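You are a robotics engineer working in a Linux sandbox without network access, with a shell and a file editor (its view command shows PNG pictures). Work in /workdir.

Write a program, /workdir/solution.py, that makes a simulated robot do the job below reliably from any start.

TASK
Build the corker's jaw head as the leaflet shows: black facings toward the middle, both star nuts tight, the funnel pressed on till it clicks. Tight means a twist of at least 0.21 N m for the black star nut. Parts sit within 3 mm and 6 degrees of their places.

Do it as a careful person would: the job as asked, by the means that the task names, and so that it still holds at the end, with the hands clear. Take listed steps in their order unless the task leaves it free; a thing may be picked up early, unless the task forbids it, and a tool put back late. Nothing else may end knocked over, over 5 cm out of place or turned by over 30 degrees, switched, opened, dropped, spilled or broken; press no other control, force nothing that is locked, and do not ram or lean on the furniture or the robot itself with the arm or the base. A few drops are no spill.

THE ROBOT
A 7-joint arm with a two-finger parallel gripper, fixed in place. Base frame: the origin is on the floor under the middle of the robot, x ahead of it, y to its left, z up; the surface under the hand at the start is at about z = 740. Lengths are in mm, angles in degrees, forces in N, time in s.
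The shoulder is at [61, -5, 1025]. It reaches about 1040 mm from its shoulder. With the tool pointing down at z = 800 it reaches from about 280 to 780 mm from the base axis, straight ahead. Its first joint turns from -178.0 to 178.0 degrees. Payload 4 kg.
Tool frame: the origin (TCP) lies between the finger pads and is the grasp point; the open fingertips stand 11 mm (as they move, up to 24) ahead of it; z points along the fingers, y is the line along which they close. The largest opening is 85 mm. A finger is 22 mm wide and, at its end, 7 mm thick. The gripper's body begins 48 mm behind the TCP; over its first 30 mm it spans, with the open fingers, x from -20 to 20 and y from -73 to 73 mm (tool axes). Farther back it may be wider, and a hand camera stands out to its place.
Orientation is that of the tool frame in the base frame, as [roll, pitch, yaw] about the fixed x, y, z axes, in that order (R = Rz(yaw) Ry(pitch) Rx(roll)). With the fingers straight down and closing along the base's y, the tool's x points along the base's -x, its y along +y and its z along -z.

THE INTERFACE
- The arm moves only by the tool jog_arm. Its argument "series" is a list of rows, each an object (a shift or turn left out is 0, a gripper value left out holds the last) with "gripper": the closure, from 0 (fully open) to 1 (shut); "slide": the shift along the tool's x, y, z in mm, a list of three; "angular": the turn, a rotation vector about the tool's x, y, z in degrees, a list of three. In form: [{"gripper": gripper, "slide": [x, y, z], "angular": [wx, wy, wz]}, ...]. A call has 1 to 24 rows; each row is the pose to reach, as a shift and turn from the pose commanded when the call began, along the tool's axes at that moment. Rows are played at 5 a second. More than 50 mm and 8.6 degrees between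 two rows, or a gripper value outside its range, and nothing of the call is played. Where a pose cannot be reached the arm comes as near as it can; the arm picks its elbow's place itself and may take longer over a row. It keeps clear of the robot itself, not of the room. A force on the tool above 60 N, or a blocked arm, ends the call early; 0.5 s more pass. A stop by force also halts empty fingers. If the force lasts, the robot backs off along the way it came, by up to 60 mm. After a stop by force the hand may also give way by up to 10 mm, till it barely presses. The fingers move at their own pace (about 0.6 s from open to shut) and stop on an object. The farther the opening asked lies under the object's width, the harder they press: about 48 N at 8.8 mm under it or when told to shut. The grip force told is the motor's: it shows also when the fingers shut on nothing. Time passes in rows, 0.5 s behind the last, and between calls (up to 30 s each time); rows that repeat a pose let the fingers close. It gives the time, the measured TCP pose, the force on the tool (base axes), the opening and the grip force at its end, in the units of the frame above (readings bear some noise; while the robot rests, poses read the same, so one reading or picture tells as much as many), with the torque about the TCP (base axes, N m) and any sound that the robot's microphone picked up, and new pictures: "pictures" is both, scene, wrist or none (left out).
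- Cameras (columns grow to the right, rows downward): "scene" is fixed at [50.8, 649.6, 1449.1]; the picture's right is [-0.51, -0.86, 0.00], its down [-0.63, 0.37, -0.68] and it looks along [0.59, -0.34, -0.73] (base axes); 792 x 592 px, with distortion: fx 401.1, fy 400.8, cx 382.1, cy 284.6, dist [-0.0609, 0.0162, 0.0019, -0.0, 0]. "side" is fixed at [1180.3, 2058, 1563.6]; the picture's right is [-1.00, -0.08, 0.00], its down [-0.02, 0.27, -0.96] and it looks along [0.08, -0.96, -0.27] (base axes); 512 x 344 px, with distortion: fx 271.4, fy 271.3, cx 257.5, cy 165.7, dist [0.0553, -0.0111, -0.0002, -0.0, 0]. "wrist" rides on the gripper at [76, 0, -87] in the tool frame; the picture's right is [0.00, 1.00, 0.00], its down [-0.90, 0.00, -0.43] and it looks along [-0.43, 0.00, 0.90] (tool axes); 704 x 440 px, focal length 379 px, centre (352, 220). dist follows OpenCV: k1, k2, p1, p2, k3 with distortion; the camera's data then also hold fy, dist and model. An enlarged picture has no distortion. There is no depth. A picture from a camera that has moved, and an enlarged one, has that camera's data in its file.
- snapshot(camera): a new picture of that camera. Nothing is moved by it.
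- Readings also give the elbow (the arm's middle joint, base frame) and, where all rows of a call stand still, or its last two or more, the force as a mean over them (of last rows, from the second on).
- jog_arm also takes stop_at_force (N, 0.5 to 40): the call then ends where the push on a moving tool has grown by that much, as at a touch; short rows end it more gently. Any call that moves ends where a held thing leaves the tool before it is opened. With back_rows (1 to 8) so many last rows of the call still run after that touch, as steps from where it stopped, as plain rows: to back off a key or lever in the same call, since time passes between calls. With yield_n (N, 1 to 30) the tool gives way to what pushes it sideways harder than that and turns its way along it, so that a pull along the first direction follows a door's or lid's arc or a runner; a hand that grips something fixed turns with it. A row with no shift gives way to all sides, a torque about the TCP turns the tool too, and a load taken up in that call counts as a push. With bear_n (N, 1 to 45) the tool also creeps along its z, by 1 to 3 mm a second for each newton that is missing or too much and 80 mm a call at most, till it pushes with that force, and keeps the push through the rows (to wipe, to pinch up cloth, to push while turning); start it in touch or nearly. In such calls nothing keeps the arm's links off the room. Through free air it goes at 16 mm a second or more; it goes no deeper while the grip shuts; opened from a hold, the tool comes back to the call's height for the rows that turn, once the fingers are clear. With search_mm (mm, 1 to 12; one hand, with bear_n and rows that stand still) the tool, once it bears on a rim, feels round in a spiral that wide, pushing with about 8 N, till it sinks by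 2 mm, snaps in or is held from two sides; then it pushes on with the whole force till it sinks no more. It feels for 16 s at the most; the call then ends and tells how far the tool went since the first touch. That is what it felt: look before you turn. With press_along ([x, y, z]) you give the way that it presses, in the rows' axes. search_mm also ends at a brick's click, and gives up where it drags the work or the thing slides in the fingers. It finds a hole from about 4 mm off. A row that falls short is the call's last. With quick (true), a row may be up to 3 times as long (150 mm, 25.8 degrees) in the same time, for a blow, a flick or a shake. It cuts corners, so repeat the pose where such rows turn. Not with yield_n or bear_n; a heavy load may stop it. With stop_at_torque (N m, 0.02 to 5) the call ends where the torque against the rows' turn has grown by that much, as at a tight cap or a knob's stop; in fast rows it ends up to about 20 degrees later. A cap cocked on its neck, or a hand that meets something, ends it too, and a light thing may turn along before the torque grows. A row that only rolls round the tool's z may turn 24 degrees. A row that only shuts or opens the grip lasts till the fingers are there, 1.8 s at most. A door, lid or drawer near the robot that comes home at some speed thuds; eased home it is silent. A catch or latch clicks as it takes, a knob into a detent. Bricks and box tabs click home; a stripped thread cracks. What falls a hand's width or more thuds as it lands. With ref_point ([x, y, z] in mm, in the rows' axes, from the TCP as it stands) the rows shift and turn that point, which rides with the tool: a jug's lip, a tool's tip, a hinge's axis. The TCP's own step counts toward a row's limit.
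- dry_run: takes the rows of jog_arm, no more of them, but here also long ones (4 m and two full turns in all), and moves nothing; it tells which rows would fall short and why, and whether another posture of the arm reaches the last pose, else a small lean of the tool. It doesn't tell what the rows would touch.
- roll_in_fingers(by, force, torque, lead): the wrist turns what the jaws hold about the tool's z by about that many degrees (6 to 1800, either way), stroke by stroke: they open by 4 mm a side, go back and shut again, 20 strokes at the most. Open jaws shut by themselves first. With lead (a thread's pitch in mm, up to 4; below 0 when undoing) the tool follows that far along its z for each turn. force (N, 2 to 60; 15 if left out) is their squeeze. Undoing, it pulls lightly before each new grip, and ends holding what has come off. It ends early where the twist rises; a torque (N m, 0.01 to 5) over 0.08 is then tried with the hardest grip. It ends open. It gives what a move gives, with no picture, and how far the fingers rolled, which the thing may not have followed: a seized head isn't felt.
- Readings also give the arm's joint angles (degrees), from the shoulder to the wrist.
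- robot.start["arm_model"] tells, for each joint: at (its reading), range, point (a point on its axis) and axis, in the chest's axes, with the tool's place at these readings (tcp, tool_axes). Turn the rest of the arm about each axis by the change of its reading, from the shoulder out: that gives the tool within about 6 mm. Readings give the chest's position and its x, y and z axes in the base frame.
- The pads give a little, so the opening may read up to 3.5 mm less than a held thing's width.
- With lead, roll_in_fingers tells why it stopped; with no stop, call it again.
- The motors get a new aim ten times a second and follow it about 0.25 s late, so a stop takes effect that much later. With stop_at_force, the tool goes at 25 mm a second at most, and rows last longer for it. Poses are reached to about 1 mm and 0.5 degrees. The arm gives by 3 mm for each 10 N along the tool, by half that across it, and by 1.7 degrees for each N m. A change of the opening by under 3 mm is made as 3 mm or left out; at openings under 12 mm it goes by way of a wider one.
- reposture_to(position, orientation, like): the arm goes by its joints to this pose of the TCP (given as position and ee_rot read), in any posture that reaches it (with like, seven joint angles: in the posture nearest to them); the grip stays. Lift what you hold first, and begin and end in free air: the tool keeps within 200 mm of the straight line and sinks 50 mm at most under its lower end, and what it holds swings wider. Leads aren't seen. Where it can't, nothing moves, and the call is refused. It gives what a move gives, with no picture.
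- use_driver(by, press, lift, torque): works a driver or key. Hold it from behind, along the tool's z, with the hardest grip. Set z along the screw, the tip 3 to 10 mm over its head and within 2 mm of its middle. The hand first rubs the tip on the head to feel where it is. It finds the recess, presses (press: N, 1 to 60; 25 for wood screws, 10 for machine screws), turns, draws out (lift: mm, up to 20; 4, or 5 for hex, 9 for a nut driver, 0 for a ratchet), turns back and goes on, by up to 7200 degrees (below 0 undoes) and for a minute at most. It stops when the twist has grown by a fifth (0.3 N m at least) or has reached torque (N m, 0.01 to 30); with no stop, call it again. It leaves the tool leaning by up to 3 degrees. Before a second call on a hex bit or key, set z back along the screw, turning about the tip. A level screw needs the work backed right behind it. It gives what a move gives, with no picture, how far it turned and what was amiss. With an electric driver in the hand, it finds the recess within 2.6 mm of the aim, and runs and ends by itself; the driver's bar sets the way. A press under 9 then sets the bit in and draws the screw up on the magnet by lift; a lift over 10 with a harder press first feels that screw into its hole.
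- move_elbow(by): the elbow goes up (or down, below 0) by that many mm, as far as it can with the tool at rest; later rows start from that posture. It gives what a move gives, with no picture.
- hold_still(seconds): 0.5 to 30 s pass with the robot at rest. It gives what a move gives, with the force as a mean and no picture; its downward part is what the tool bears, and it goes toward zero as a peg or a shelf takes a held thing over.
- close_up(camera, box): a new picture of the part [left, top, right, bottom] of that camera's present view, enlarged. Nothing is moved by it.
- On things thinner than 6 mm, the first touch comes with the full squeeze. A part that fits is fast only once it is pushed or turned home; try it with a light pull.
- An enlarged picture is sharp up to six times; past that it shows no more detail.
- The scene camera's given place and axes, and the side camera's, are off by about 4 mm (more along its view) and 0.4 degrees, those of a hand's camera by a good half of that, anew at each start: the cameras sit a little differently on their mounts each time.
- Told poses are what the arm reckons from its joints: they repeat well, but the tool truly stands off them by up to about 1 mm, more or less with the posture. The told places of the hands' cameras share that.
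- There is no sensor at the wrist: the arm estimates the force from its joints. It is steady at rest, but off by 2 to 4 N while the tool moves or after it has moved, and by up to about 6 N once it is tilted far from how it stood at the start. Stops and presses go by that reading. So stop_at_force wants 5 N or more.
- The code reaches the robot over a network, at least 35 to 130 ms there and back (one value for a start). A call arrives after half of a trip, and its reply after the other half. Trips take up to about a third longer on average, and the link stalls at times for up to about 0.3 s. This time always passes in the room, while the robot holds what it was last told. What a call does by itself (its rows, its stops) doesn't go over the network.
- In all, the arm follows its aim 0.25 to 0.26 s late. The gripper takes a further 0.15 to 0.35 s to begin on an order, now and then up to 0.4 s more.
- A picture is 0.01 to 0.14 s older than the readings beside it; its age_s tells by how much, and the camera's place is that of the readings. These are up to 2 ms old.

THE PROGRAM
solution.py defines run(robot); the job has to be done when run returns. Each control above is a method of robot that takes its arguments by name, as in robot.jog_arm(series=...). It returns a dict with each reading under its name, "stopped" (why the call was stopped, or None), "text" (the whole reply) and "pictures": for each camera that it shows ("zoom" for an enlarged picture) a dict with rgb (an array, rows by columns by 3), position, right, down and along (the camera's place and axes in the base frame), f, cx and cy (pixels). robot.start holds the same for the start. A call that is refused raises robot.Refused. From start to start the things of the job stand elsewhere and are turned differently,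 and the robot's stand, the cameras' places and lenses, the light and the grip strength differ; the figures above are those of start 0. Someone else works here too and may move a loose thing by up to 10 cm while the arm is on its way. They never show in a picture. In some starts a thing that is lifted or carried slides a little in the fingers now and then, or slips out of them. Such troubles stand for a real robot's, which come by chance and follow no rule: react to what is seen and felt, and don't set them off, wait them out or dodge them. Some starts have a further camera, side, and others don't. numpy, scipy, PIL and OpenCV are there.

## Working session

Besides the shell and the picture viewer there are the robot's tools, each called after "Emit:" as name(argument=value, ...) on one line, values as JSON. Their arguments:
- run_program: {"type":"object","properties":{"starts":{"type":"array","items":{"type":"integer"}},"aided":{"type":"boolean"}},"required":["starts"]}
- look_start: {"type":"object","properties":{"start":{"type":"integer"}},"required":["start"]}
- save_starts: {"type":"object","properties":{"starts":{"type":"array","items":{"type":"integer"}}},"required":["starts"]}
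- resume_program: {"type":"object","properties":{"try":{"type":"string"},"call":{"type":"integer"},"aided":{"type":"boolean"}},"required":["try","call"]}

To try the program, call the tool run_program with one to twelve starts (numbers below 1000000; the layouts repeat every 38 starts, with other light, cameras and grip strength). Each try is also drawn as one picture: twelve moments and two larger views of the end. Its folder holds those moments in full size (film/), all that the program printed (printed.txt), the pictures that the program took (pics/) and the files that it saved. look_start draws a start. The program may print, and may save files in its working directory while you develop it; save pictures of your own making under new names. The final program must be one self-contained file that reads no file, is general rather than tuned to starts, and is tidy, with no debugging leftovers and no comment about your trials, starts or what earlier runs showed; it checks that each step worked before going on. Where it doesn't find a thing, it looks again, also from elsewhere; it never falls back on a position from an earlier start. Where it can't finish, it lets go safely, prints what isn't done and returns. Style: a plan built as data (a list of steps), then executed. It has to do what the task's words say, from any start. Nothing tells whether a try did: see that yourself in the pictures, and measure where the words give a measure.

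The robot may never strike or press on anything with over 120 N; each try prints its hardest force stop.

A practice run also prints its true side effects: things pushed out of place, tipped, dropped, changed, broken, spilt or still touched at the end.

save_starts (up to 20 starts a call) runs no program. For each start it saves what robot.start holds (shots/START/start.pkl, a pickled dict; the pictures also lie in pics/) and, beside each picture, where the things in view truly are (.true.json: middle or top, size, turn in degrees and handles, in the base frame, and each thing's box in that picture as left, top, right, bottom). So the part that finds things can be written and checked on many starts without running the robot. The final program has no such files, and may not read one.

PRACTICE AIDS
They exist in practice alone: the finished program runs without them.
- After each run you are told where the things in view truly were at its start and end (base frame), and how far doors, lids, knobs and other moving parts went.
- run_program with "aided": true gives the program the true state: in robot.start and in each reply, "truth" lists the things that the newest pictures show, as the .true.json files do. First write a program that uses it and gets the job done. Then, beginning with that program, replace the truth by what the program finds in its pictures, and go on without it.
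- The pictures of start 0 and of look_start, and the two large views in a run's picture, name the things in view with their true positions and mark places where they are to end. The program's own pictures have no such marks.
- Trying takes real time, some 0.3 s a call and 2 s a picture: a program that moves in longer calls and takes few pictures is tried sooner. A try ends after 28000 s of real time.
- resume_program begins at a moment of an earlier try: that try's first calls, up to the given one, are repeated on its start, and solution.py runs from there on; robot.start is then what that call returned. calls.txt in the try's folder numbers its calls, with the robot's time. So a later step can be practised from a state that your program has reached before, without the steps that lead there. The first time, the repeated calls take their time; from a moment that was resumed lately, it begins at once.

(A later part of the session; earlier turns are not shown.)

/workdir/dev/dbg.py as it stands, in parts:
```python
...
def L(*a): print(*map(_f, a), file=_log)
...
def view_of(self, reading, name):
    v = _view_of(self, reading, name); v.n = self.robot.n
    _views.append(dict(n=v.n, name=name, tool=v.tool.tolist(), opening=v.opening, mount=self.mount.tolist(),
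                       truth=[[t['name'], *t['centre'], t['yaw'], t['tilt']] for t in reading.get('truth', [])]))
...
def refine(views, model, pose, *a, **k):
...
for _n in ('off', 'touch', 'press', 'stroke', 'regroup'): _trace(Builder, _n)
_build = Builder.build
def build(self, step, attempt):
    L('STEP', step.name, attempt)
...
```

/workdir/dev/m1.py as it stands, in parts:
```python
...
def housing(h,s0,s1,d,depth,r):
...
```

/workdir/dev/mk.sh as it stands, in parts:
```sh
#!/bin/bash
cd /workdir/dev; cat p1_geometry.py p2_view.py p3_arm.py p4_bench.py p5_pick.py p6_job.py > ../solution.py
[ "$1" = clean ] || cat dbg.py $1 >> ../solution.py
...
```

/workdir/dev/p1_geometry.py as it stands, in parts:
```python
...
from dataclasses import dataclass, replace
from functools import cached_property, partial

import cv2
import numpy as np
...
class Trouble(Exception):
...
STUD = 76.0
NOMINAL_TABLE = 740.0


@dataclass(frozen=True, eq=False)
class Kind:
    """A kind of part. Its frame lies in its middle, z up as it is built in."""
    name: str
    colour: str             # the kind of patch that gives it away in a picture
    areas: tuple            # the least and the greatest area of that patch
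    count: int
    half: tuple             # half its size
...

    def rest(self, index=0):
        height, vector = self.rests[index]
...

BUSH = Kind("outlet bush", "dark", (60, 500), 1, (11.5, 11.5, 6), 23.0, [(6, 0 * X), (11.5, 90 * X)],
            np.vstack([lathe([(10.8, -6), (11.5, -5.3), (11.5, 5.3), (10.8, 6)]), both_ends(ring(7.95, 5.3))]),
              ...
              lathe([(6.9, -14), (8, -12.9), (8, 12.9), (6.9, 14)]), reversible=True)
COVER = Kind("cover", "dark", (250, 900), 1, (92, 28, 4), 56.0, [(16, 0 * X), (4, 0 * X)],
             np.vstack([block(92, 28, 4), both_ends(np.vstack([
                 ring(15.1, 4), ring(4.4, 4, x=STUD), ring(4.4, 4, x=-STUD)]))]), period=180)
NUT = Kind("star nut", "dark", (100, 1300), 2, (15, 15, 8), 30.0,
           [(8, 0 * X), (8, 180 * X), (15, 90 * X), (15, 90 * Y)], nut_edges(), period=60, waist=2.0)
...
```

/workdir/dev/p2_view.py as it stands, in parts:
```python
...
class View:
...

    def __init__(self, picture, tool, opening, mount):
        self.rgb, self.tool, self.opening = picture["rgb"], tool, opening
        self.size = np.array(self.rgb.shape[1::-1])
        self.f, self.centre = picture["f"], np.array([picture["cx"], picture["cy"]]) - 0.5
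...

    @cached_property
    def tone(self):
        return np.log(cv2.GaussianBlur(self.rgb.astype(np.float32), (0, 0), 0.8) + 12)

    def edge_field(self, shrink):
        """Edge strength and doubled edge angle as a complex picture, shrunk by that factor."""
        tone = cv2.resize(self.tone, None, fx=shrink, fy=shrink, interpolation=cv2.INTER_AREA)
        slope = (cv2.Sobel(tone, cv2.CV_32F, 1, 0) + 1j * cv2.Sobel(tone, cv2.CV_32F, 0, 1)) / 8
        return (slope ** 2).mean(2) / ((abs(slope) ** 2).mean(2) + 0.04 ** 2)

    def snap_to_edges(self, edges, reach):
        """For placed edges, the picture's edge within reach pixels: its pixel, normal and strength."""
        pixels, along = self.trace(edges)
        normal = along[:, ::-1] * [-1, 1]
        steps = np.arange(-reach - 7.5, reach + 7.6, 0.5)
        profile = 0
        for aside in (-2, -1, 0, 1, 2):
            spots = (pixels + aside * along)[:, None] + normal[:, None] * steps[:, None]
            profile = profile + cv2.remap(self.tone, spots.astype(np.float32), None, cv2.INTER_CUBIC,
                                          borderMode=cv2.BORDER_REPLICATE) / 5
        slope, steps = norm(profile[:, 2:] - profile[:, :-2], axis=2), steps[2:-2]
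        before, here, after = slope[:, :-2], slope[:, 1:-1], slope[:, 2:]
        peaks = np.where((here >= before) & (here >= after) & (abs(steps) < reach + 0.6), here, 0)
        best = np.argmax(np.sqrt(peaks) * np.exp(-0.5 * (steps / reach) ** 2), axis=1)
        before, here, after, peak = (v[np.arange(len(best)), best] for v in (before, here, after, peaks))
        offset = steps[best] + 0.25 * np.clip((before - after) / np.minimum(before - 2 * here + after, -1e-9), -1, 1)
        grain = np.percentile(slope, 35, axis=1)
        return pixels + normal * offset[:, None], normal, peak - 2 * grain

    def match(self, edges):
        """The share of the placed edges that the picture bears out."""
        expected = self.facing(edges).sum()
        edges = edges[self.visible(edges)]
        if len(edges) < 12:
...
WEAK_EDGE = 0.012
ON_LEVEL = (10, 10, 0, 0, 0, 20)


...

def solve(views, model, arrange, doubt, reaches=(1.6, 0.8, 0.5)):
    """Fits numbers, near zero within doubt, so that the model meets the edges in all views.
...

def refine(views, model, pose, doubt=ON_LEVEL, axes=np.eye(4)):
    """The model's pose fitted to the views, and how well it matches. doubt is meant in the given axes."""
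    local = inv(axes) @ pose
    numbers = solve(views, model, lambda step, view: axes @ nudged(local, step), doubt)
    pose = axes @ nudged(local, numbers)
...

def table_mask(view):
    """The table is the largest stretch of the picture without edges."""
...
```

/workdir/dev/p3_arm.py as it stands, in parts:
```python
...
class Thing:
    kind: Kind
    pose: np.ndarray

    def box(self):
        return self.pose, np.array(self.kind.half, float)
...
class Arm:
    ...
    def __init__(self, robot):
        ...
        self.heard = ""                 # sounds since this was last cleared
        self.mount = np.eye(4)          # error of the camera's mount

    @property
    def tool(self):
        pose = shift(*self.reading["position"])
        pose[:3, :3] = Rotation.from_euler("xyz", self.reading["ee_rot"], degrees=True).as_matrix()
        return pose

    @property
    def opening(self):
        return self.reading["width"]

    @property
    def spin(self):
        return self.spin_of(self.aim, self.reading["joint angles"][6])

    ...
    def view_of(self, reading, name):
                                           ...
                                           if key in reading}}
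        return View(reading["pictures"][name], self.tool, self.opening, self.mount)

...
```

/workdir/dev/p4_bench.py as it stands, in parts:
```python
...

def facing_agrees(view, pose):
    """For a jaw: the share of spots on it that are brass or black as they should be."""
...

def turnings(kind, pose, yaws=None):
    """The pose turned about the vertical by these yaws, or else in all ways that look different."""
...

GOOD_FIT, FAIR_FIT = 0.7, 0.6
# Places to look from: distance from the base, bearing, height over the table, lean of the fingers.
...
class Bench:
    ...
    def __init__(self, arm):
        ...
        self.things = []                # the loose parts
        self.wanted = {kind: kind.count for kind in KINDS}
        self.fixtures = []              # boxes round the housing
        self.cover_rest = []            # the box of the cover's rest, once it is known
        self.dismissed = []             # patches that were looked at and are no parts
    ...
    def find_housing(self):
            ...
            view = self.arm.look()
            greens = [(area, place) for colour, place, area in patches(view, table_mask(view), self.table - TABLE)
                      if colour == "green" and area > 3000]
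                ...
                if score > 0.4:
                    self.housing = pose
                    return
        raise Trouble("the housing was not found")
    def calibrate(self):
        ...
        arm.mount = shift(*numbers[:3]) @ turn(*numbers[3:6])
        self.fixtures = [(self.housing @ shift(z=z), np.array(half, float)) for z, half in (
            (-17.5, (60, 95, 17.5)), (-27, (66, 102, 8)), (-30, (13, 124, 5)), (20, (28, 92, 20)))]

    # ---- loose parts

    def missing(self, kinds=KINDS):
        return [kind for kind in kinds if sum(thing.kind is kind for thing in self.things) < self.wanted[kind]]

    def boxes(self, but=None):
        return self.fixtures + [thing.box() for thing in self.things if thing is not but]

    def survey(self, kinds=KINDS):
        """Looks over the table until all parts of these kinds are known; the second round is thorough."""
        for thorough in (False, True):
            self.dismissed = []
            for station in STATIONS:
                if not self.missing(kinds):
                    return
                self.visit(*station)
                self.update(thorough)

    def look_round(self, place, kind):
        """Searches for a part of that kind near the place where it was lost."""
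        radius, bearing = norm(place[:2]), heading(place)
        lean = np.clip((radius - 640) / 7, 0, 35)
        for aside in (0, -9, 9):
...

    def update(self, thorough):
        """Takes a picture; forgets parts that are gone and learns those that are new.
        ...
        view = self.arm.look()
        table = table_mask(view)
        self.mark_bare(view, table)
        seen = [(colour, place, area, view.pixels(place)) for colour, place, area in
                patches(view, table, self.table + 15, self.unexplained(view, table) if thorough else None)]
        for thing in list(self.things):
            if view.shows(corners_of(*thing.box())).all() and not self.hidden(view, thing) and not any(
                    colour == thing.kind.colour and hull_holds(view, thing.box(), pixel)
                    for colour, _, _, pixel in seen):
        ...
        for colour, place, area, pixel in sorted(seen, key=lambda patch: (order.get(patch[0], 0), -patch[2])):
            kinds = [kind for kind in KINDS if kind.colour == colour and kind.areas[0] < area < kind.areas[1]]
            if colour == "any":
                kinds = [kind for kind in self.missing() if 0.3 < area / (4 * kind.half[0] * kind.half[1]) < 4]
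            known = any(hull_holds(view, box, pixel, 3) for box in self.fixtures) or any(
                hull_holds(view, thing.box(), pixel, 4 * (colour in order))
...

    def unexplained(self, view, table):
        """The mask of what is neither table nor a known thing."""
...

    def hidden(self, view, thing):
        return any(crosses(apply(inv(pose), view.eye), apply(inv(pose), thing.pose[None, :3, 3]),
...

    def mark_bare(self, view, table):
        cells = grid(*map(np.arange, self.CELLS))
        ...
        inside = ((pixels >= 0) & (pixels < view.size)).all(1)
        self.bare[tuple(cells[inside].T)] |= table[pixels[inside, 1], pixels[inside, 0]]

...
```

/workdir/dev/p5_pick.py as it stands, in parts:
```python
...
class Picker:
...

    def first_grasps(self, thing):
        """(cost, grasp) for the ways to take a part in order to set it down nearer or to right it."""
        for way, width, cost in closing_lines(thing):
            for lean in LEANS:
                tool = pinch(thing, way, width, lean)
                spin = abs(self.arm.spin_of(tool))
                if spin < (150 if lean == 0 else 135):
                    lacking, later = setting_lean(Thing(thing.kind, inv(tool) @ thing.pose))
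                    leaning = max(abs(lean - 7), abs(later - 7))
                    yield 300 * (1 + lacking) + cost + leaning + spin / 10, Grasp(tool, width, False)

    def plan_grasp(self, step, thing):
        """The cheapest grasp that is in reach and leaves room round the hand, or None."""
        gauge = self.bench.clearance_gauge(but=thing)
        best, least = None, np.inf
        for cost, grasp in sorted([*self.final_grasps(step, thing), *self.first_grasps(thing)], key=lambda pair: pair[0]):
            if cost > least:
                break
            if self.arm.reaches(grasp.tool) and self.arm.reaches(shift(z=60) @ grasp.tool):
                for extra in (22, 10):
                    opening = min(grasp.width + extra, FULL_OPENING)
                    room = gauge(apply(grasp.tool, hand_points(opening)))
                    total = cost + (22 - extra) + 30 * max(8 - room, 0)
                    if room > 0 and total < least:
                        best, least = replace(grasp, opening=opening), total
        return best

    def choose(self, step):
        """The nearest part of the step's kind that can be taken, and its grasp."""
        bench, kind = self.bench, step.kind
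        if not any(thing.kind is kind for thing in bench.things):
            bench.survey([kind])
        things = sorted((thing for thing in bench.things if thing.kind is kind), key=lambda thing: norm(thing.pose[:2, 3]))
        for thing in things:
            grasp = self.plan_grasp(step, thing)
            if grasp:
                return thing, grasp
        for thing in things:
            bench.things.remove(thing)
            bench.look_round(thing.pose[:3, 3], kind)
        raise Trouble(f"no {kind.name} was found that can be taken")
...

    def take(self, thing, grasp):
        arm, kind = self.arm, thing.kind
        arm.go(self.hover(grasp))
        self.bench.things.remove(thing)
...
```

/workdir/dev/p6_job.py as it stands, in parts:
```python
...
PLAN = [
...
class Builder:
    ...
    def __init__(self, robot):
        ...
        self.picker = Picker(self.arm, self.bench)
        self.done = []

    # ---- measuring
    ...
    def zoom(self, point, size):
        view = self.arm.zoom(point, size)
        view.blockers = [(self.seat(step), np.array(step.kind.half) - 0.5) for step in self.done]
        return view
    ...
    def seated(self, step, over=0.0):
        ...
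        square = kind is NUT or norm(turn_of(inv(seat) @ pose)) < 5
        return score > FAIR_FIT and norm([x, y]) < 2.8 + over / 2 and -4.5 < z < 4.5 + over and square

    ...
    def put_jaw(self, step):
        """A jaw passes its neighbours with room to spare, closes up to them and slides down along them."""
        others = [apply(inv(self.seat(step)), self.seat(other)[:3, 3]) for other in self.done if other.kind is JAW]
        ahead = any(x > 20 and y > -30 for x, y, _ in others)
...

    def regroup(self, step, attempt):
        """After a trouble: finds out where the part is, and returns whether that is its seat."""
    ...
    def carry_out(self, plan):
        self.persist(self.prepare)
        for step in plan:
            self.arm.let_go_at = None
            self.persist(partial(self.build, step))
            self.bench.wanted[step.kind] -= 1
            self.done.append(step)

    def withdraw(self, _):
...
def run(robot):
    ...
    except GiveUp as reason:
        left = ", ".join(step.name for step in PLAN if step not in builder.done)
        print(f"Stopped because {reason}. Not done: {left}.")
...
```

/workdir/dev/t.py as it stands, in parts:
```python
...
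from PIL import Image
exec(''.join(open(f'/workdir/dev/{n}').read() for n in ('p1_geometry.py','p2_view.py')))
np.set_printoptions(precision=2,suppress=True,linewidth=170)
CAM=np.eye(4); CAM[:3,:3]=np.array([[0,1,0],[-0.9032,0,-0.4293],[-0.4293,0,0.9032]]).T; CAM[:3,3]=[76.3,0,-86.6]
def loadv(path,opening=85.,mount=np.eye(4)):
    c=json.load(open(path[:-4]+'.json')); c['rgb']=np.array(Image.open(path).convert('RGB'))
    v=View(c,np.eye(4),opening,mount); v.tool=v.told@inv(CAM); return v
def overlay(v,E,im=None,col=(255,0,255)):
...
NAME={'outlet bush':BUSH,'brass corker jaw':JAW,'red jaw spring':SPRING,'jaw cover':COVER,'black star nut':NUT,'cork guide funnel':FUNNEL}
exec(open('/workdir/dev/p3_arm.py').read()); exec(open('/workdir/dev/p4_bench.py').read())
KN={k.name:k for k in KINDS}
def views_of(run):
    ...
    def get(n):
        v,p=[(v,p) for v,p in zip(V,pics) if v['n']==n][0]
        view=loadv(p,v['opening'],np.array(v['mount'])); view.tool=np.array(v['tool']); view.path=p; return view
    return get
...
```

View /workdir/pics/m.png

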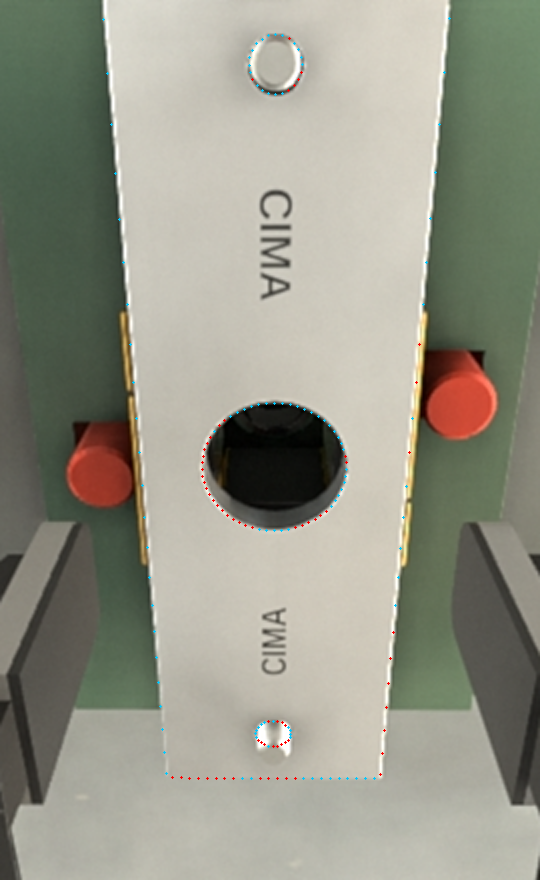

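```bash
cd /workdir/dev && python3 - <<'E'
s=open('p1_geometry.py').read()
s=s.replace('''    colour: str             # the kind of patch that gives it away in a picture
    areas: tuple            # the least and the greatest area of that patch
''','''    paint: str
    areas: tuple            # the least and the greatest area of the patch that gives it away in a picture
''')
s=s.replace('''    def rest(self''','''    @property
    def patch(self):
        """Parts without a colour show as a dark patch: their hole or their body."""
        return "dark" if self.paint in ("grey", "black") else self.paint

    @cached_property
    def spots(self):
        """Points just under its surface."""
        edges = self.edges[np.linspace(0, len(self.edges) - 1, 48).astype(int)]
        outward = edges[:, 6:9] + edges[:, 9:12]
        return edges[:, :3] - 2 * outward / norm(outward, axis=1, keepdims=True)

    def rest(self''')
s=s.replace('"outlet bush", "dark"','"outlet bush", "grey"').replace('"cover", "dark"','"cover", "grey"').replace('"star nut", "dark"','"star nut", "black"')
s=s.replace('''NOMINAL_TABLE = 740.0
''','''NOMINAL_TABLE = 740.0
# Middles and half sizes of the boxes that make up the housing: body, walls, frame, posts.
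HOUSING_BOXES = [((0, 0, -24.5), (58, 93, 10.5)), ((0, 0, -27), (66, 102, 8)), ((0, 0, -30), (13, 124, 5)),
                 *(box for side in (1, -1) for box in (
                     ((45 * side, 0, -7), (13, 93, 7)), ((0, 62 * side, -7), (58, 31, 7)),
                     ((0, STUD * side, 8), (10, 10, 8)), ((0, STUD * side, 24), (4.5, 4.5, 8))))]
''')
open('p1_geometry.py','w').write(s)

s=open('p2_view.py').read()
s=s.replace('''    def __init__(self, picture, tool, opening, mount):
        self.rgb, self.tool, self.opening = picture["rgb"], tool, opening
''','''    def __init__(self, picture, tool, opening, mount, white):
        self.rgb, self.tool, self.opening, self.white = picture["rgb"], tool, opening, white
''')
s=s.replace('''    def edge_field(self''','''    @cached_property
    def smooth(self):
        return cv2.GaussianBlur(self.rgb.astype(np.float32), (0, 0), 1.0) + 4

    @cached_property
    def paints(self):
        """Masks of the picture's colours, judged against the table's."""
        red, green, blue = np.moveaxis(self.smooth / self.white, 2, 0)
        masks = {"red": (red > 1.9 * green) & (red > 1.9 * blue),
                 "yellow": (green > 1.45 * blue) & (red > 1.8 * blue) & (red < 1.9 * green),
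                 "green": (green > 1.1 * red) & (2 * green > 1.13 * (red + blue))}
        grey = ~(masks["red"] | masks["yellow"] | masks["green"])
        return {**masks, "grey": grey, "black": grey}

    @cached_property
    def table(self):
        """Mask of the table: the largest stretch of the picture without edges."""
        tone = cv2.GaussianBlur(self.tone, (0, 0), 0.9)
        slope = np.sqrt((cv2.Sobel(tone, cv2.CV_32F, 1, 0) ** 2 + cv2.Sobel(tone, cv2.CV_32F, 0, 1) ** 2).mean(2)) / 8
        edges = cv2.morphologyEx((slope > max(0.02, 3.3 * np.median(slope))).astype(np.uint8),
                                 cv2.MORPH_CLOSE, np.ones((3, 3)))
        _, labels, stats, _ = cv2.connectedComponentsWithStats(1 - edges, connectivity=4)
        return labels == 1 + np.argmax(stats[1:, cv2.CC_STAT_AREA])

    def table_colour(self):
        return np.median(self.smooth[self.table], axis=0)

    def share(self, mask, points):
        """The share of the points in sight that fall on the mask."""
        columns, rows = np.rint(self.pixels(points[self.shows(points)])).astype(int).T
        return mask[rows, columns].mean() if len(rows) else 0.0

    def edge_field(self''')
a=s.index('def table_mask'); 
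s=s[:a]+'''def patches(view, z, others=None):
    """(colour, place at height z, area in mm2) of the patches that stand out from the table.

    others is a mask of further pixels to be reported, under the colour "any".
    """
    view.white = view.table_colour()
    scale, green = view.scale(view.on_level(view.centre, z)), view.smooth[..., 1]
    span = 2 * int(9 * scale) + 1
    light = cv2.resize(cv2.medianBlur(cv2.resize(view.rgb[..., 1], None, fx=0.25, fy=0.25), span), tuple(view.size))
    masks = {colour: view.paints[colour] for colour in ("red", "yellow", "green")}
    masks["dark"] = view.paints["grey"] & (green < 0.72 * light) & (green < 0.62 * cv2.dilate(green, np.ones((span, span))))
    if others is not None:
        masks["any"] = others
    off_table = cv2.distanceTransform((~view.table).astype(np.uint8), cv2.DIST_L2, 3) / scale
    border = cv2.convexHull(cv2.findNonZero(view.table.astype(np.uint8)))
    found = []
    for colour, mask in masks.items():
        mask = cv2.morphologyEx(mask.astype(np.uint8), cv2.MORPH_OPEN, np.ones((2 * int(2 * scale) + 1,) * 2))
        count, labels, stats, middles = cv2.connectedComponentsWithStats(mask)
        for label in range(1, count):
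            place = view.on_level(middles[label], z)
            inward = cv2.pointPolygonTest(border, tuple(middles[label]), True) / scale
            within = inward > 8 or colour not in ("dark", "any")
            if within and off_table[labels == label].min() < (30 if colour == "dark" else 18):
                found.append((colour, place, stats[label, cv2.CC_STAT_AREA] / view.scale(place) ** 2))
    return found

'''
s=s.replace('''def refine(views, model, pose, doubt=ON_LEVEL, axes=np.eye(4)):''','''def refine(views, model, pose, doubt=ON_LEVEL, axes=np.eye(4), reaches=FINE):''')
s=s.replace("axes @ nudged(local, step), doubt)","axes @ nudged(local, step), doubt, reaches)")
s=s.replace("doubt, reaches=(1.6, 0.8, 0.5)):","doubt, reaches):")
s=s.replace('''ON_LEVEL = (10, 10, 0, 0, 0, 20)
''','''ON_LEVEL, ANYHOW = (10, 10, 0, 0, 0, 20), (10, 10, 10, 20, 20, 20)
FINE = (1.6, 0.8, 0.5)
''')
open('p2_view.py','w').write(s)

s=open('p3_arm.py').read()
s=s.replace('''    kind: Kind
    pose: np.ndarray
''','''    kind: Kind
    pose: np.ndarray
    views: tuple = ()       # for a part that lies askew or on the housing: the views that it was found in
''')
s=s.replace('''        self.mount = np.eye(4)          # error of the camera's mount
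''','''        self.mount = np.eye(4)          # error of the camera's mount
        self.white = np.ones(3)         # the table's colour in its pictures
''')
s=s.replace("self.opening, self.mount)","self.opening, self.mount, self.white)")
open('p3_arm.py','w').write(s)

s=open('p4_bench.py').read()
a=s.index('def facing_agrees'); b=s.index('def turnings')
s=s[:a]+'''def mask_of(view, boxes, margin):
    mask = np.zeros(view.rgb.shape[:2], np.uint8)
    for box in boxes:
        if ((corners_of(*box) - view.eye) @ view.camera[:3, 2] > 50).all():
            cv2.fillConvexPoly(mask, np.rint(hull_of(view, box, margin)).astype(np.int32), 1)
    return mask > 0


def facing_agrees(view, pose):
    """For a jaw: the share of spots on it that are brass or black as they should be."""
    spots = [(x, y, z, 0, 0, np.sign(z)) for x in (-15, -8, 8, 15) for y in (-6, 6) for z in (-15, 15)]
    spots += [(x, y, z, 0, np.sign(y), 0) for x in (-15, -8, 8, 15) for y in (-9, 9) for z in (-8, 8)]
    spots = np.array(spots, float)
    places, normals = apply(pose, spots[:, :3]), spots[:, 3:] @ pose[:3, :3].T
    toward = view.eye - places
    seen = ((toward * normals).sum(1) > 0.25 * norm(toward, axis=1)) & view.shows(places)
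    if not seen.any():
        return 0.0
    columns, rows = np.rint(view.pixels(places[seen])).astype(int).T
    brass = view.tone[rows, columns, 0] - view.tone[rows, columns, 2] > 0.4
    return np.mean(brass != ((spots[seen, 0] > 0) & (spots[seen, 1] < 0)))


def paint_agrees(view, kind, pose):
    """How well the picture's colours bear out such a part at that pose, from 0 to 1."""
    if kind is JAW:
        return facing_agrees(view, pose)
    return min(1.0, view.share(view.paints[kind.paint], apply(pose, kind.spots)) / 0.7)


def fit_part(view, kind, poses, reach, doubt=ON_LEVEL, axes=np.eye(4)):
    """The best pose of such a part near the rough poses, and its score."""
    fits = [refine([view], kind.edges, pose, doubt, axes) for pose in sweep(view, kind.edges, poses, reach)[:3]]
    if kind is JAW:
        fits = [(pose, score * facing_agrees(view, pose)) for pose, score in fits]
    return max(fits, key=lambda fit: fit[1], default=(poses[0], 0.0))


'''+s[b:]
s=s.replace('''GOOD_FIT, FAIR_FIT''','''class Hunt:
    """A random search in several views for a part that may lie in any pose among known things."""

    def __init__(self, views, kind, boxes, twins):
        """boxes are the solids that it cannot lie in, twins those that have its colour."""
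        self.views, self.kind, self.boxes = views, kind, boxes
        self.edges = kind.edges[::2].astype(np.float32)
        self.random = np.random.default_rng(0)
        self.likeness = []
        for view in views:
            mask = view.paints[kind.paint]
            if kind.paint == "black":
                mask = mask & (view.smooth[..., 1] < 0.7 * view.table_colour()[1])
            self.likeness.append((mask * np.where(view.table | mask_of(view, twins, 1), 0.5, 1)).astype(np.float32))

    def focus(self, blur, middle):
        """Blurs the edges and colours of the views by that many mm."""
        self.maps = []
        for view, likeness in zip(self.views, self.likeness):
            sigma, field = blur * view.scale(middle), view.edge_field(1.0)
            real, imaginary, likeness = (cv2.GaussianBlur(np.ascontiguousarray(part, np.float32), (0, 0), sigma)
                                         for part in (field.real, field.imag, likeness))
            field = (real + 1j * imaginary) * np.hypot(1, sigma / 1.3)
            self.maps.append((view, field / np.maximum(abs(field), 1), likeness))

    @staticmethod
    def read(view, picture, points):
        columns, rows = np.moveaxis(np.clip(view.pixels(points) + 0.5, 0, view.size - 1).astype(int), -1, 0)
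        return picture[rows, columns]

    def rate(self, turns, places):
        """For many poses at once: how well edges and colours agree, less what sinks into other things."""
        edges, rating = self.edges, 0
        spots = np.einsum("nij,mj->nmi", turns, self.kind.spots[::2]) + places[:, None]
        for view, field, likeness in self.maps:
            eyes = np.einsum("nij,ni->nj", turns, view.eye - places).astype(np.float32)
            first, second = (eyes @ edges[:, i:i + 3].T > (edges[:, :3] * edges[:, i:i + 3]).sum(1) for i in (6, 9))
            pose, edge = np.nonzero(np.where(edges[:, 12] > 0, first != second, first | second))
            points = np.einsum("nij,nj->ni", turns[pose], edges[edge, :3]) + places[pose]
            ahead = points + np.einsum("nij,nj->ni", turns[pose], edges[edge, 3:6])
            along = (view.pixels(ahead) - view.pixels(points)) @ [1, -1j]
            agreement = -(self.read(view, field, points) * along ** 2).real / (abs(along) ** 2 + 0.1)
            rating += np.bincount(pose, agreement, len(turns)) / (np.bincount(pose, None, len(turns)) + 5)
            rating += self.read(view, likeness, spots).mean(1)
        return rating / len(self.maps) - 2 * self.sunk(spots)

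    def sunk(self, spots):
        inside = np.zeros(spots.shape[:-1], bool)
        for pose, half in self.boxes:
            inside |= (abs(apply(inv(pose), spots)) < half - 1).all(-1)
        return inside.mean(-1)

    def best(self, turns, places, groups):
        """Of each of so many equal groups of poses the best one, with its rating."""
        ratings = np.concatenate([self.rate(turns[i:i + 3000], places[i:i + 3000]) for i in range(0, len(turns), 3000)])
        chosen = ratings.reshape(groups, -1).argmax(1) + np.arange(groups) * (len(turns) // groups)
        return turns[chosen], places[chosen], ratings[chosen]

    def run(self, region):
        """The best pose with its middle in that box, and its score."""
        kind, random, middle = self.kind, self.random, region[0][:3, 3]
        size, blur = max(kind.half), max(2.5, max(kind.half) / 16)
        self.focus(min(size, 12) / 2, middle)
        places = apply(region[0], random.uniform(-1, 1, (400000, 3)) * region[1])
        if kind is not COVER:
            places = places[np.argsort(-sum(self.read(view, likeness, places) for view, _, likeness in self.maps))[:12000]]
        places = random.choice(places, 48000)
        turns = Rotation.random(len(places), random_state=0)
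        if kind is COVER:
            turns = Rotation.from_euler("xyz", random.normal(0, (14, 12, 1000), (len(places), 3)), degrees=True)
        self.focus(blur, middle)
        turns, places, ratings = self.best(turns.as_matrix(), places, 4000)
        for count, children, share in ((500, 24, 1), (300, 32, 0.8), (150, 48, 0.6), (80, 64, 0.45), (40, 96, 0.3), (16, 160, 0.2)):
            self.focus(max(0.7, blur * share), middle)
            parents = np.repeat(np.argsort(-ratings)[:count], children)
            steps = random.normal(0, 1.2 * blur * share, (len(parents), 6)) * (random.random((len(parents), 6)) < 0.6)
            steps[::children] = 0
            arms = np.hypot(np.roll(kind.half, 1), np.roll(kind.half, 2))
            turns = turns[parents] @ Rotation.from_rotvec(1.5 * steps[:, 3:] / arms).as_matrix()
            turns, places, ratings = self.best(turns, places[parents] + steps[:, :3] * [1, 1, 1.8], count)
        poses = [shift(*places[i]) @ turn(*Rotation.from_matrix(turns[i]).as_rotvec(degrees=True))
                 for i in np.argsort(-ratings)[:6]]
        pose, _ = max(map(self.polish, poses), key=lambda fit: fit[1])
        flips = [] if kind.reversible or kind is COVER else [turn(*180 * axis) for axis in (X, Y, Z)]
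        pose, score = max((self.polish(pose @ flip) for flip in [np.eye(4)] + flips), key=lambda fit: fit[1])
        return (pose @ turn(x=180) if kind.reversible and pose[2, 2] < 0 else pose), score

    def polish(self, pose):
        pose, score = refine(self.views, self.kind.edges, pose, ANYHOW, reaches=(2.5, *FINE))
        paint = np.mean([paint_agrees(view, self.kind, pose) for view in self.views])
        return pose, score * paint * (1 - self.sunk(apply(pose, self.kind.spots)))


GOOD_FIT, FAIR_FIT''')
s=s.replace("patches(view, table_mask(view), self.table - TABLE)","patches(view, self.table - TABLE)")
s=s.replace('''                    self.housing = pose
''','''                    self.housing, self.arm.white = pose, view.table_colour()
''')
a=s.index("        self.fixtures = [(self.housing"); b=s.index("\n    # ---- loose parts")
s=s[:a]+s[b:]
s=s.replace('''        self.wanted = {kind: kind.count for kind in KINDS}
        self.fixtures = []              # boxes round the housing
''','''        self.built = []                 # the steps whose parts are built in
''')
a=s.index("    def missing("); b=s.index("    def survey(")
s=s[:a]+'''    def missing(self, kinds=KINDS):
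        return [kind for kind in kinds if sum(thing.kind is kind for thing in self.things + self.built) < kind.count]

    def seated_things(self):
        return [Thing(step.kind, self.housing @ step.seat) for step in self.built]

    def fixtures(self):
        return ([(self.housing @ shift(*middle), np.array(half, float)) for middle, half in HOUSING_BOXES]
                + [thing.box() for thing in self.seated_things()])

    def boxes(self, but=None):
        return self.fixtures() + [thing.box() for thing in self.things if thing is not but]

'''+s[b:]
s=s.replace('''    def update(self, thorough):''','''    def hunt(self, kind, place):
        """Searches round that place, from three sides, for a part of that kind that may lie anyhow."""
        arm, views = self.arm, []
        spot = shift(*place[:2], self.table + 165)
        for spin in (120, 0, -120) if arm.spin > 0 else (-120, 0, 120):
            arm.closure = 0.0
            arm.travel(spot @ fingers_down(heading(place) + spin), self.table + 150)
            views.append(arm.look())
        twins = [thing.box() for thing in self.things + self.seated_things() if thing.kind.paint == kind.paint]
        top = (at_height(spot, self.table - 50), np.array([400.0, 400.0, 50.0]))
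        region = (at_height(spot, self.table + 45), np.array([110.0, 110.0, 42.0]))
        pose, score = Hunt(views, kind, self.boxes() + [top], twins).run(region)
        if score > 0.45:
            self.things.append(Thing(kind, pose, tuple(views)))

    def update(self, thorough):''')
s=s.replace('''        table = table_mask(view)
        self.mark_bare(view, table)
        seen = [(colour, place, area, view.pixels(place)) for colour, place, area in
                patches(view, table, self.table + 15, self.unexplained(view, table) if thorough else None)]
        for thing in list(self.things):
''','''        self.mark_bare(view)
        others = ~(view.table | mask_of(view, self.boxes(), 3)) if thorough else None
        seen = [(colour, place, area, view.pixels(place)) for colour, place, area in patches(view, self.table + 15, others)]
        for thing in [thing for thing in self.things if not thing.views]:
''')
s=s.replace("thing.kind.colour","thing.kind.patch").replace("kind.colour ==","kind.patch ==")
s=s.replace("for box in self.fixtures)","for box in self.fixtures())")
a=s.index("    def unexplained"); b=s.index("    def hidden")
s=s[:a]+s[b:]
s=s.replace("def mark_bare(self, view, table):","def mark_bare(self, view):").replace("|= table[","|= view.table[")
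open('p4_bench.py','w').write(s)

s=open('p5_pick.py').read()
a=s.index("    def first_grasps"); b=s.index("    def take(")
s=s[:a]+'''    def first_grasps(self, thing):
        """(cost, grasp) for the ways to take a part in order to set it down nearer or to right it."""
        kind = thing.kind
        spare = thing.span()[1] - apply(thing.pose, kind.waist * Z)[2]
        asides = (0, -25, 25, -45, 45) if kind is COVER else (0, -7, 7)
        for way, width, cost in closing_lines(thing):
            along = np.cross(Z, way) / norm(np.cross(Z, way))
            for lean in LEANS:
                tool = pinch(thing, way, width, lean)
                spin = abs(self.arm.spin_of(tool))
                if spin < (150 if lean == 0 else 135):
                    lacking, later = setting_lean(Thing(kind, inv(tool) @ thing.pose))
                    total = 300 * (1 + lacking) + cost + max(abs(lean - 7), abs(later - 7)) + spin / 10
                    for aside, up in grid(asides, [0] if kind is COVER else np.arange(0, min(spare, 13), 4)):
                        moved_by = shift(*aside * along + up * Z)
                        yield total + 100 * abs(aside) / asides[-1] + 20 * up, Grasp(moved_by @ tool, width, False)

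    def plan_grasp(self, step, thing):
        """The cheapest grasp that is in reach and leaves room round the hand, or None."""
        gauge = self.bench.clearance_gauge(but=thing)
        best, least = None, np.inf
        for options in (self.final_grasps(step, thing), self.first_grasps(thing)):
            for cost, grasp in sorted(options, key=lambda option: option[0]) if least > 300 else []:
                if cost > least:
                    break
                if self.arm.reaches(grasp.tool) and self.arm.reaches(shift(z=60) @ grasp.tool):
                    for extra in (22, 10):
                        opening = min(grasp.width + extra, FULL_OPENING)
                        room = gauge(apply(grasp.tool, hand_points(opening)))
                        total = cost + (22 - extra) + 30 * max(8 - room, 0)
                        if room > 0 and total < least:
                            best, least = replace(grasp, opening=opening), total
        return best

    def choose(self, step):
        """A part of the step's kind that can be taken, fallen ones first and then the nearest, and its grasp."""
        bench, kind = self.bench, step.kind
        if not any(thing.kind is kind for thing in bench.things):
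            bench.survey([kind])
        things = [thing for thing in bench.things if thing.kind is kind]
        for thing in sorted(things, key=lambda thing: (not thing.views, norm(thing.pose[:2, 3]))):
            grasp = self.plan_grasp(step, thing)
            if grasp:
                return thing, grasp
        for thing in things:
            bench.things.remove(thing)
            bench.find_again(kind, thing.pose[:3, 3])
        raise Trouble(f"no {kind.name} was found that can be taken")

    def hover(self, thing, grasp):
        """The pose from which the open fingers come down on the part."""
        lowest = apply(grasp.tool, hand_points(grasp.opening))[:, 2].min()
        up = Z - grasp.tool[:3, 1] * grasp.tool[2, 1]
        return shift(*up / up[2] * (max(self.bench.table + 48, thing.span()[1] + 14) - lowest)) @ grasp.tool

    def approach(self, step):
        """Stands over a part of the step's kind, freshly seen, and returns it with its grasp."""
        arm, bench, kind = self.arm, self.bench, step.kind
        for _ in range(4):
            thing, grasp = self.choose(step)
            arm.closure = 1 - grasp.opening / FULL_OPENING
            hover = self.hover(thing, grasp)
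            arm.travel(hover, hover[2, 3] + 55)
            view = arm.zoom(thing.pose[:3, 3], 50 + max(kind.half))
            if thing.views:
                pose, _ = refine([view, *thing.views], kind.edges, thing.pose, ANYHOW)
                score = view.match(moved(pose, kind.edges)) + 0.25
            else:
                pose, score = fit_part(view, kind, turnings(kind, thing.pose, (0, -5, 5)), 8)
            if score >= FAIR_FIT:
                grasp.tool, thing.pose = pose @ inv(thing.pose) @ grasp.tool, pose
                return thing, grasp
            bench.things.remove(thing)
            bench.find_again(kind, thing.pose[:3, 3])
        raise Trouble(f"the {kind.name} is never where it was seen")

'''+s[b:]
s=s.replace("arm.go(self.hover(grasp))","arm.go(self.hover(thing, grasp))")
open('p5_pick.py','w').write(s)

s=open('p4_bench.py').read()
a=s.index("    def look_round"); b=s.index("    def hunt(")
s=s[:a]+'''    def find_again(self, kind, place):
        """Searches for a part of that kind near the place where it was lost, and on the housing."""
        local = apply(inv(self.housing), place)
        on_housing = apply(self.housing, np.clip(local, (-30, -60, 0), (30, 60, 0)))
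        searches = [partial(self.look_round, place, aside) for aside in (0, -9, 9)]
        if norm(on_housing[:2] - place[:2]) < 170:
            searches.insert(1, partial(self.hunt, kind, on_housing))
        if 400 < norm(place[:2]) < 760:
            searches.append(partial(self.hunt, kind, place))
        for search in searches:
            if self.missing([kind]):
                search()

    def look_round(self, place, aside):
        radius = norm(place[:2])
        lean = np.clip((radius - 640) / 7, 0, 35)
        self.dismissed = []
        self.visit(np.clip(radius - 30 - 3 * lean, 420, 830), heading(place) + aside, 190, lean)
        self.update(thorough=True)

'''+s[b:]
s=s.replace('''                self.update(thorough)

''','''                self.update(thorough)
        for kind, side in product(kinds, (-50, 50)):
            if self.missing([kind]):
                self.hunt(kind, apply(self.housing, side * Y))

''')
open('p4_bench.py','w').write(s)

s=open('p6_job.py').read()
s=s.replace("        self.done = []\n","")
s=s.replace('''        view.blockers = [(self.seat(step), np.array(step.kind.half) - 0.5) for step in self.done]''','''        view.blockers = [(thing.pose, np.array(thing.kind.half) - 0.5) for thing in self.bench.seated_things()]''')
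s=s.replace("for other in self.done if other.kind is JAW]","for other in self.bench.built\n                  if other.kind is JAW]")
s=s.replace('''        return score > FAIR_FIT and norm''','''        score *= paint_agrees(view, kind, pose)
        return score > 0.45 and norm''')
a=s.index("    def regroup"); b=s.index("    def build(")
s=s[:a]+'''    def review(self):
        """Jaws that have been pushed off their seats count as loose parts again."""
        for step in [step for step in self.bench.built if step.kind is JAW]:
            if not self.seated(step):
                self.bench.built.remove(step)
                self.bench.hunt(JAW, self.seat(step)[:3, 3])

    def regroup(self, step, attempt):
        """After a trouble: finds out where the part is, and returns whether that is its seat."""
        arm, bench = self.arm, self.bench
        if arm.held and attempt % 2 == 0:
            self.picker.set_down()
            if step.kind is JAW:
                self.review()
        if arm.held or arm.let_go_at is None or not bench.missing([step.kind]):
            return False
        if norm(arm.let_go_at[:2] - self.seat(step)[:2, 3]) < 25 and self.seated(step, 8 * bool(step.fasten)):
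            return True
        bench.find_again(step.kind, arm.let_go_at)
        return False

'''+s[b:]
s=s.replace('''        for step in plan:
            self.arm.let_go_at = None
            self.persist(partial(self.build, step))
            self.bench.wanted[step.kind] -= 1
            self.done.append(step)
''','''        for _ in range(2 * len(plan)):
            if not self.undone(plan):
                return
            step, self.arm.let_go_at = self.undone(plan)[0], None
            self.persist(partial(self.build, step))
            self.bench.built.append(step)
        raise GiveUp("the jaws do not stay on their seats")

    def undone(self, plan):
        return [step for step in plan if step not in self.bench.built]
''')
s=s.replace("for step in PLAN if step not in builder.done)","for step in builder.undone(PLAN))")
open('p6_job.py','w').write(s)
s=open('p1_geometry.py').read()
s=s.replace("from functools import cached_property, partial\n","from functools import cached_property, partial\nfrom itertools import product\n")
open('p1_geometry.py','w').write(s)
s=open('dbg.py').read()
s=s.replace("mount=self.mount.tolist(),","mount=self.mount.tolist(), white=self.white.tolist(),")
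s=s.replace("_build = Builder.build","""_hunt = Hunt.run
def hunt_run(self, region):
    t = _time.process_time(); r = _hunt(self, region); L('  hunt', self.kind, self.views, r, round(_time.process_time() - t))
    import pickle
    pickle.dump(dict(kind=self.kind.name, views=[v.n for v in self.views], boxes=self.boxes, twins=self.twins, region=region, result=r), open(f'hunt{self.views[0].n}.pkl', 'wb'))
    return r
Hunt.run = hunt_run
_hinit = Hunt.__init__
def hinit(self, views, kind, boxes, twins): _hinit(self, views, kind, boxes, twins); self.twins = twins
Hunt.__init__ = hinit
_build = Builder.build""")
open('dbg.py','w').write(s)
s=open('t.py').read()
s=s.replace("def loadv(path,opening=85.,mount=np.eye(4)):","def loadv(path,opening=85.,mount=np.eye(4),white=np.ones(3)):").replace("opening,mount); v.tool","opening,mount,white); v.tool")
s=s.replace("np.array(v['mount'])); view.tool","np.array(v['mount']),np.array(v.get('white',[1,1,1]))); view.truth=v.get('truth'); view.tool")
open('t.py','w').write(s)
E
./mk.sh; cat > /tmp/a.py <<'E'
exec(open('/workdir/dev/t.py').read())
exec(open('/workdir/dev/p5_pick.py').read()); exec(open('/workdir/dev/p6_job.py').read())
g=views_of('021_start2'); V=json.load(open('/workdir/runs/021_start2/views.json'))
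wide=[v['n'] for v in V if v['name']=='wrist' and 310<v['n']<345]
views=[g(n) for n in wide]; H=shift(619.5,49.5,775)
views=[v for v in views if v.shows(np.array([[628,-2,804.]]),60).all()][:3]; print(len(views))
for v in views: v.white=v.table_colour()
class A: pass
B=Bench(A()); B.housing=H; B.built=PLAN[:9]
t=time.time(); pose,score=Hunt(views,COVER,B.boxes(),[]).run((shift(620,20,785),np.array([110.,110,42]))); print(P6(pose),score,time.time()-t)
sheet([overlay(v,moved(pose,COVER.edges)) for v in views],3,sc=0.6)
E
python3 /tmp/a.py
```

```text
3
[626.6   -2.06 801.5  -37.08  18.03] 0.7362660765647888 11.141823530197144
```

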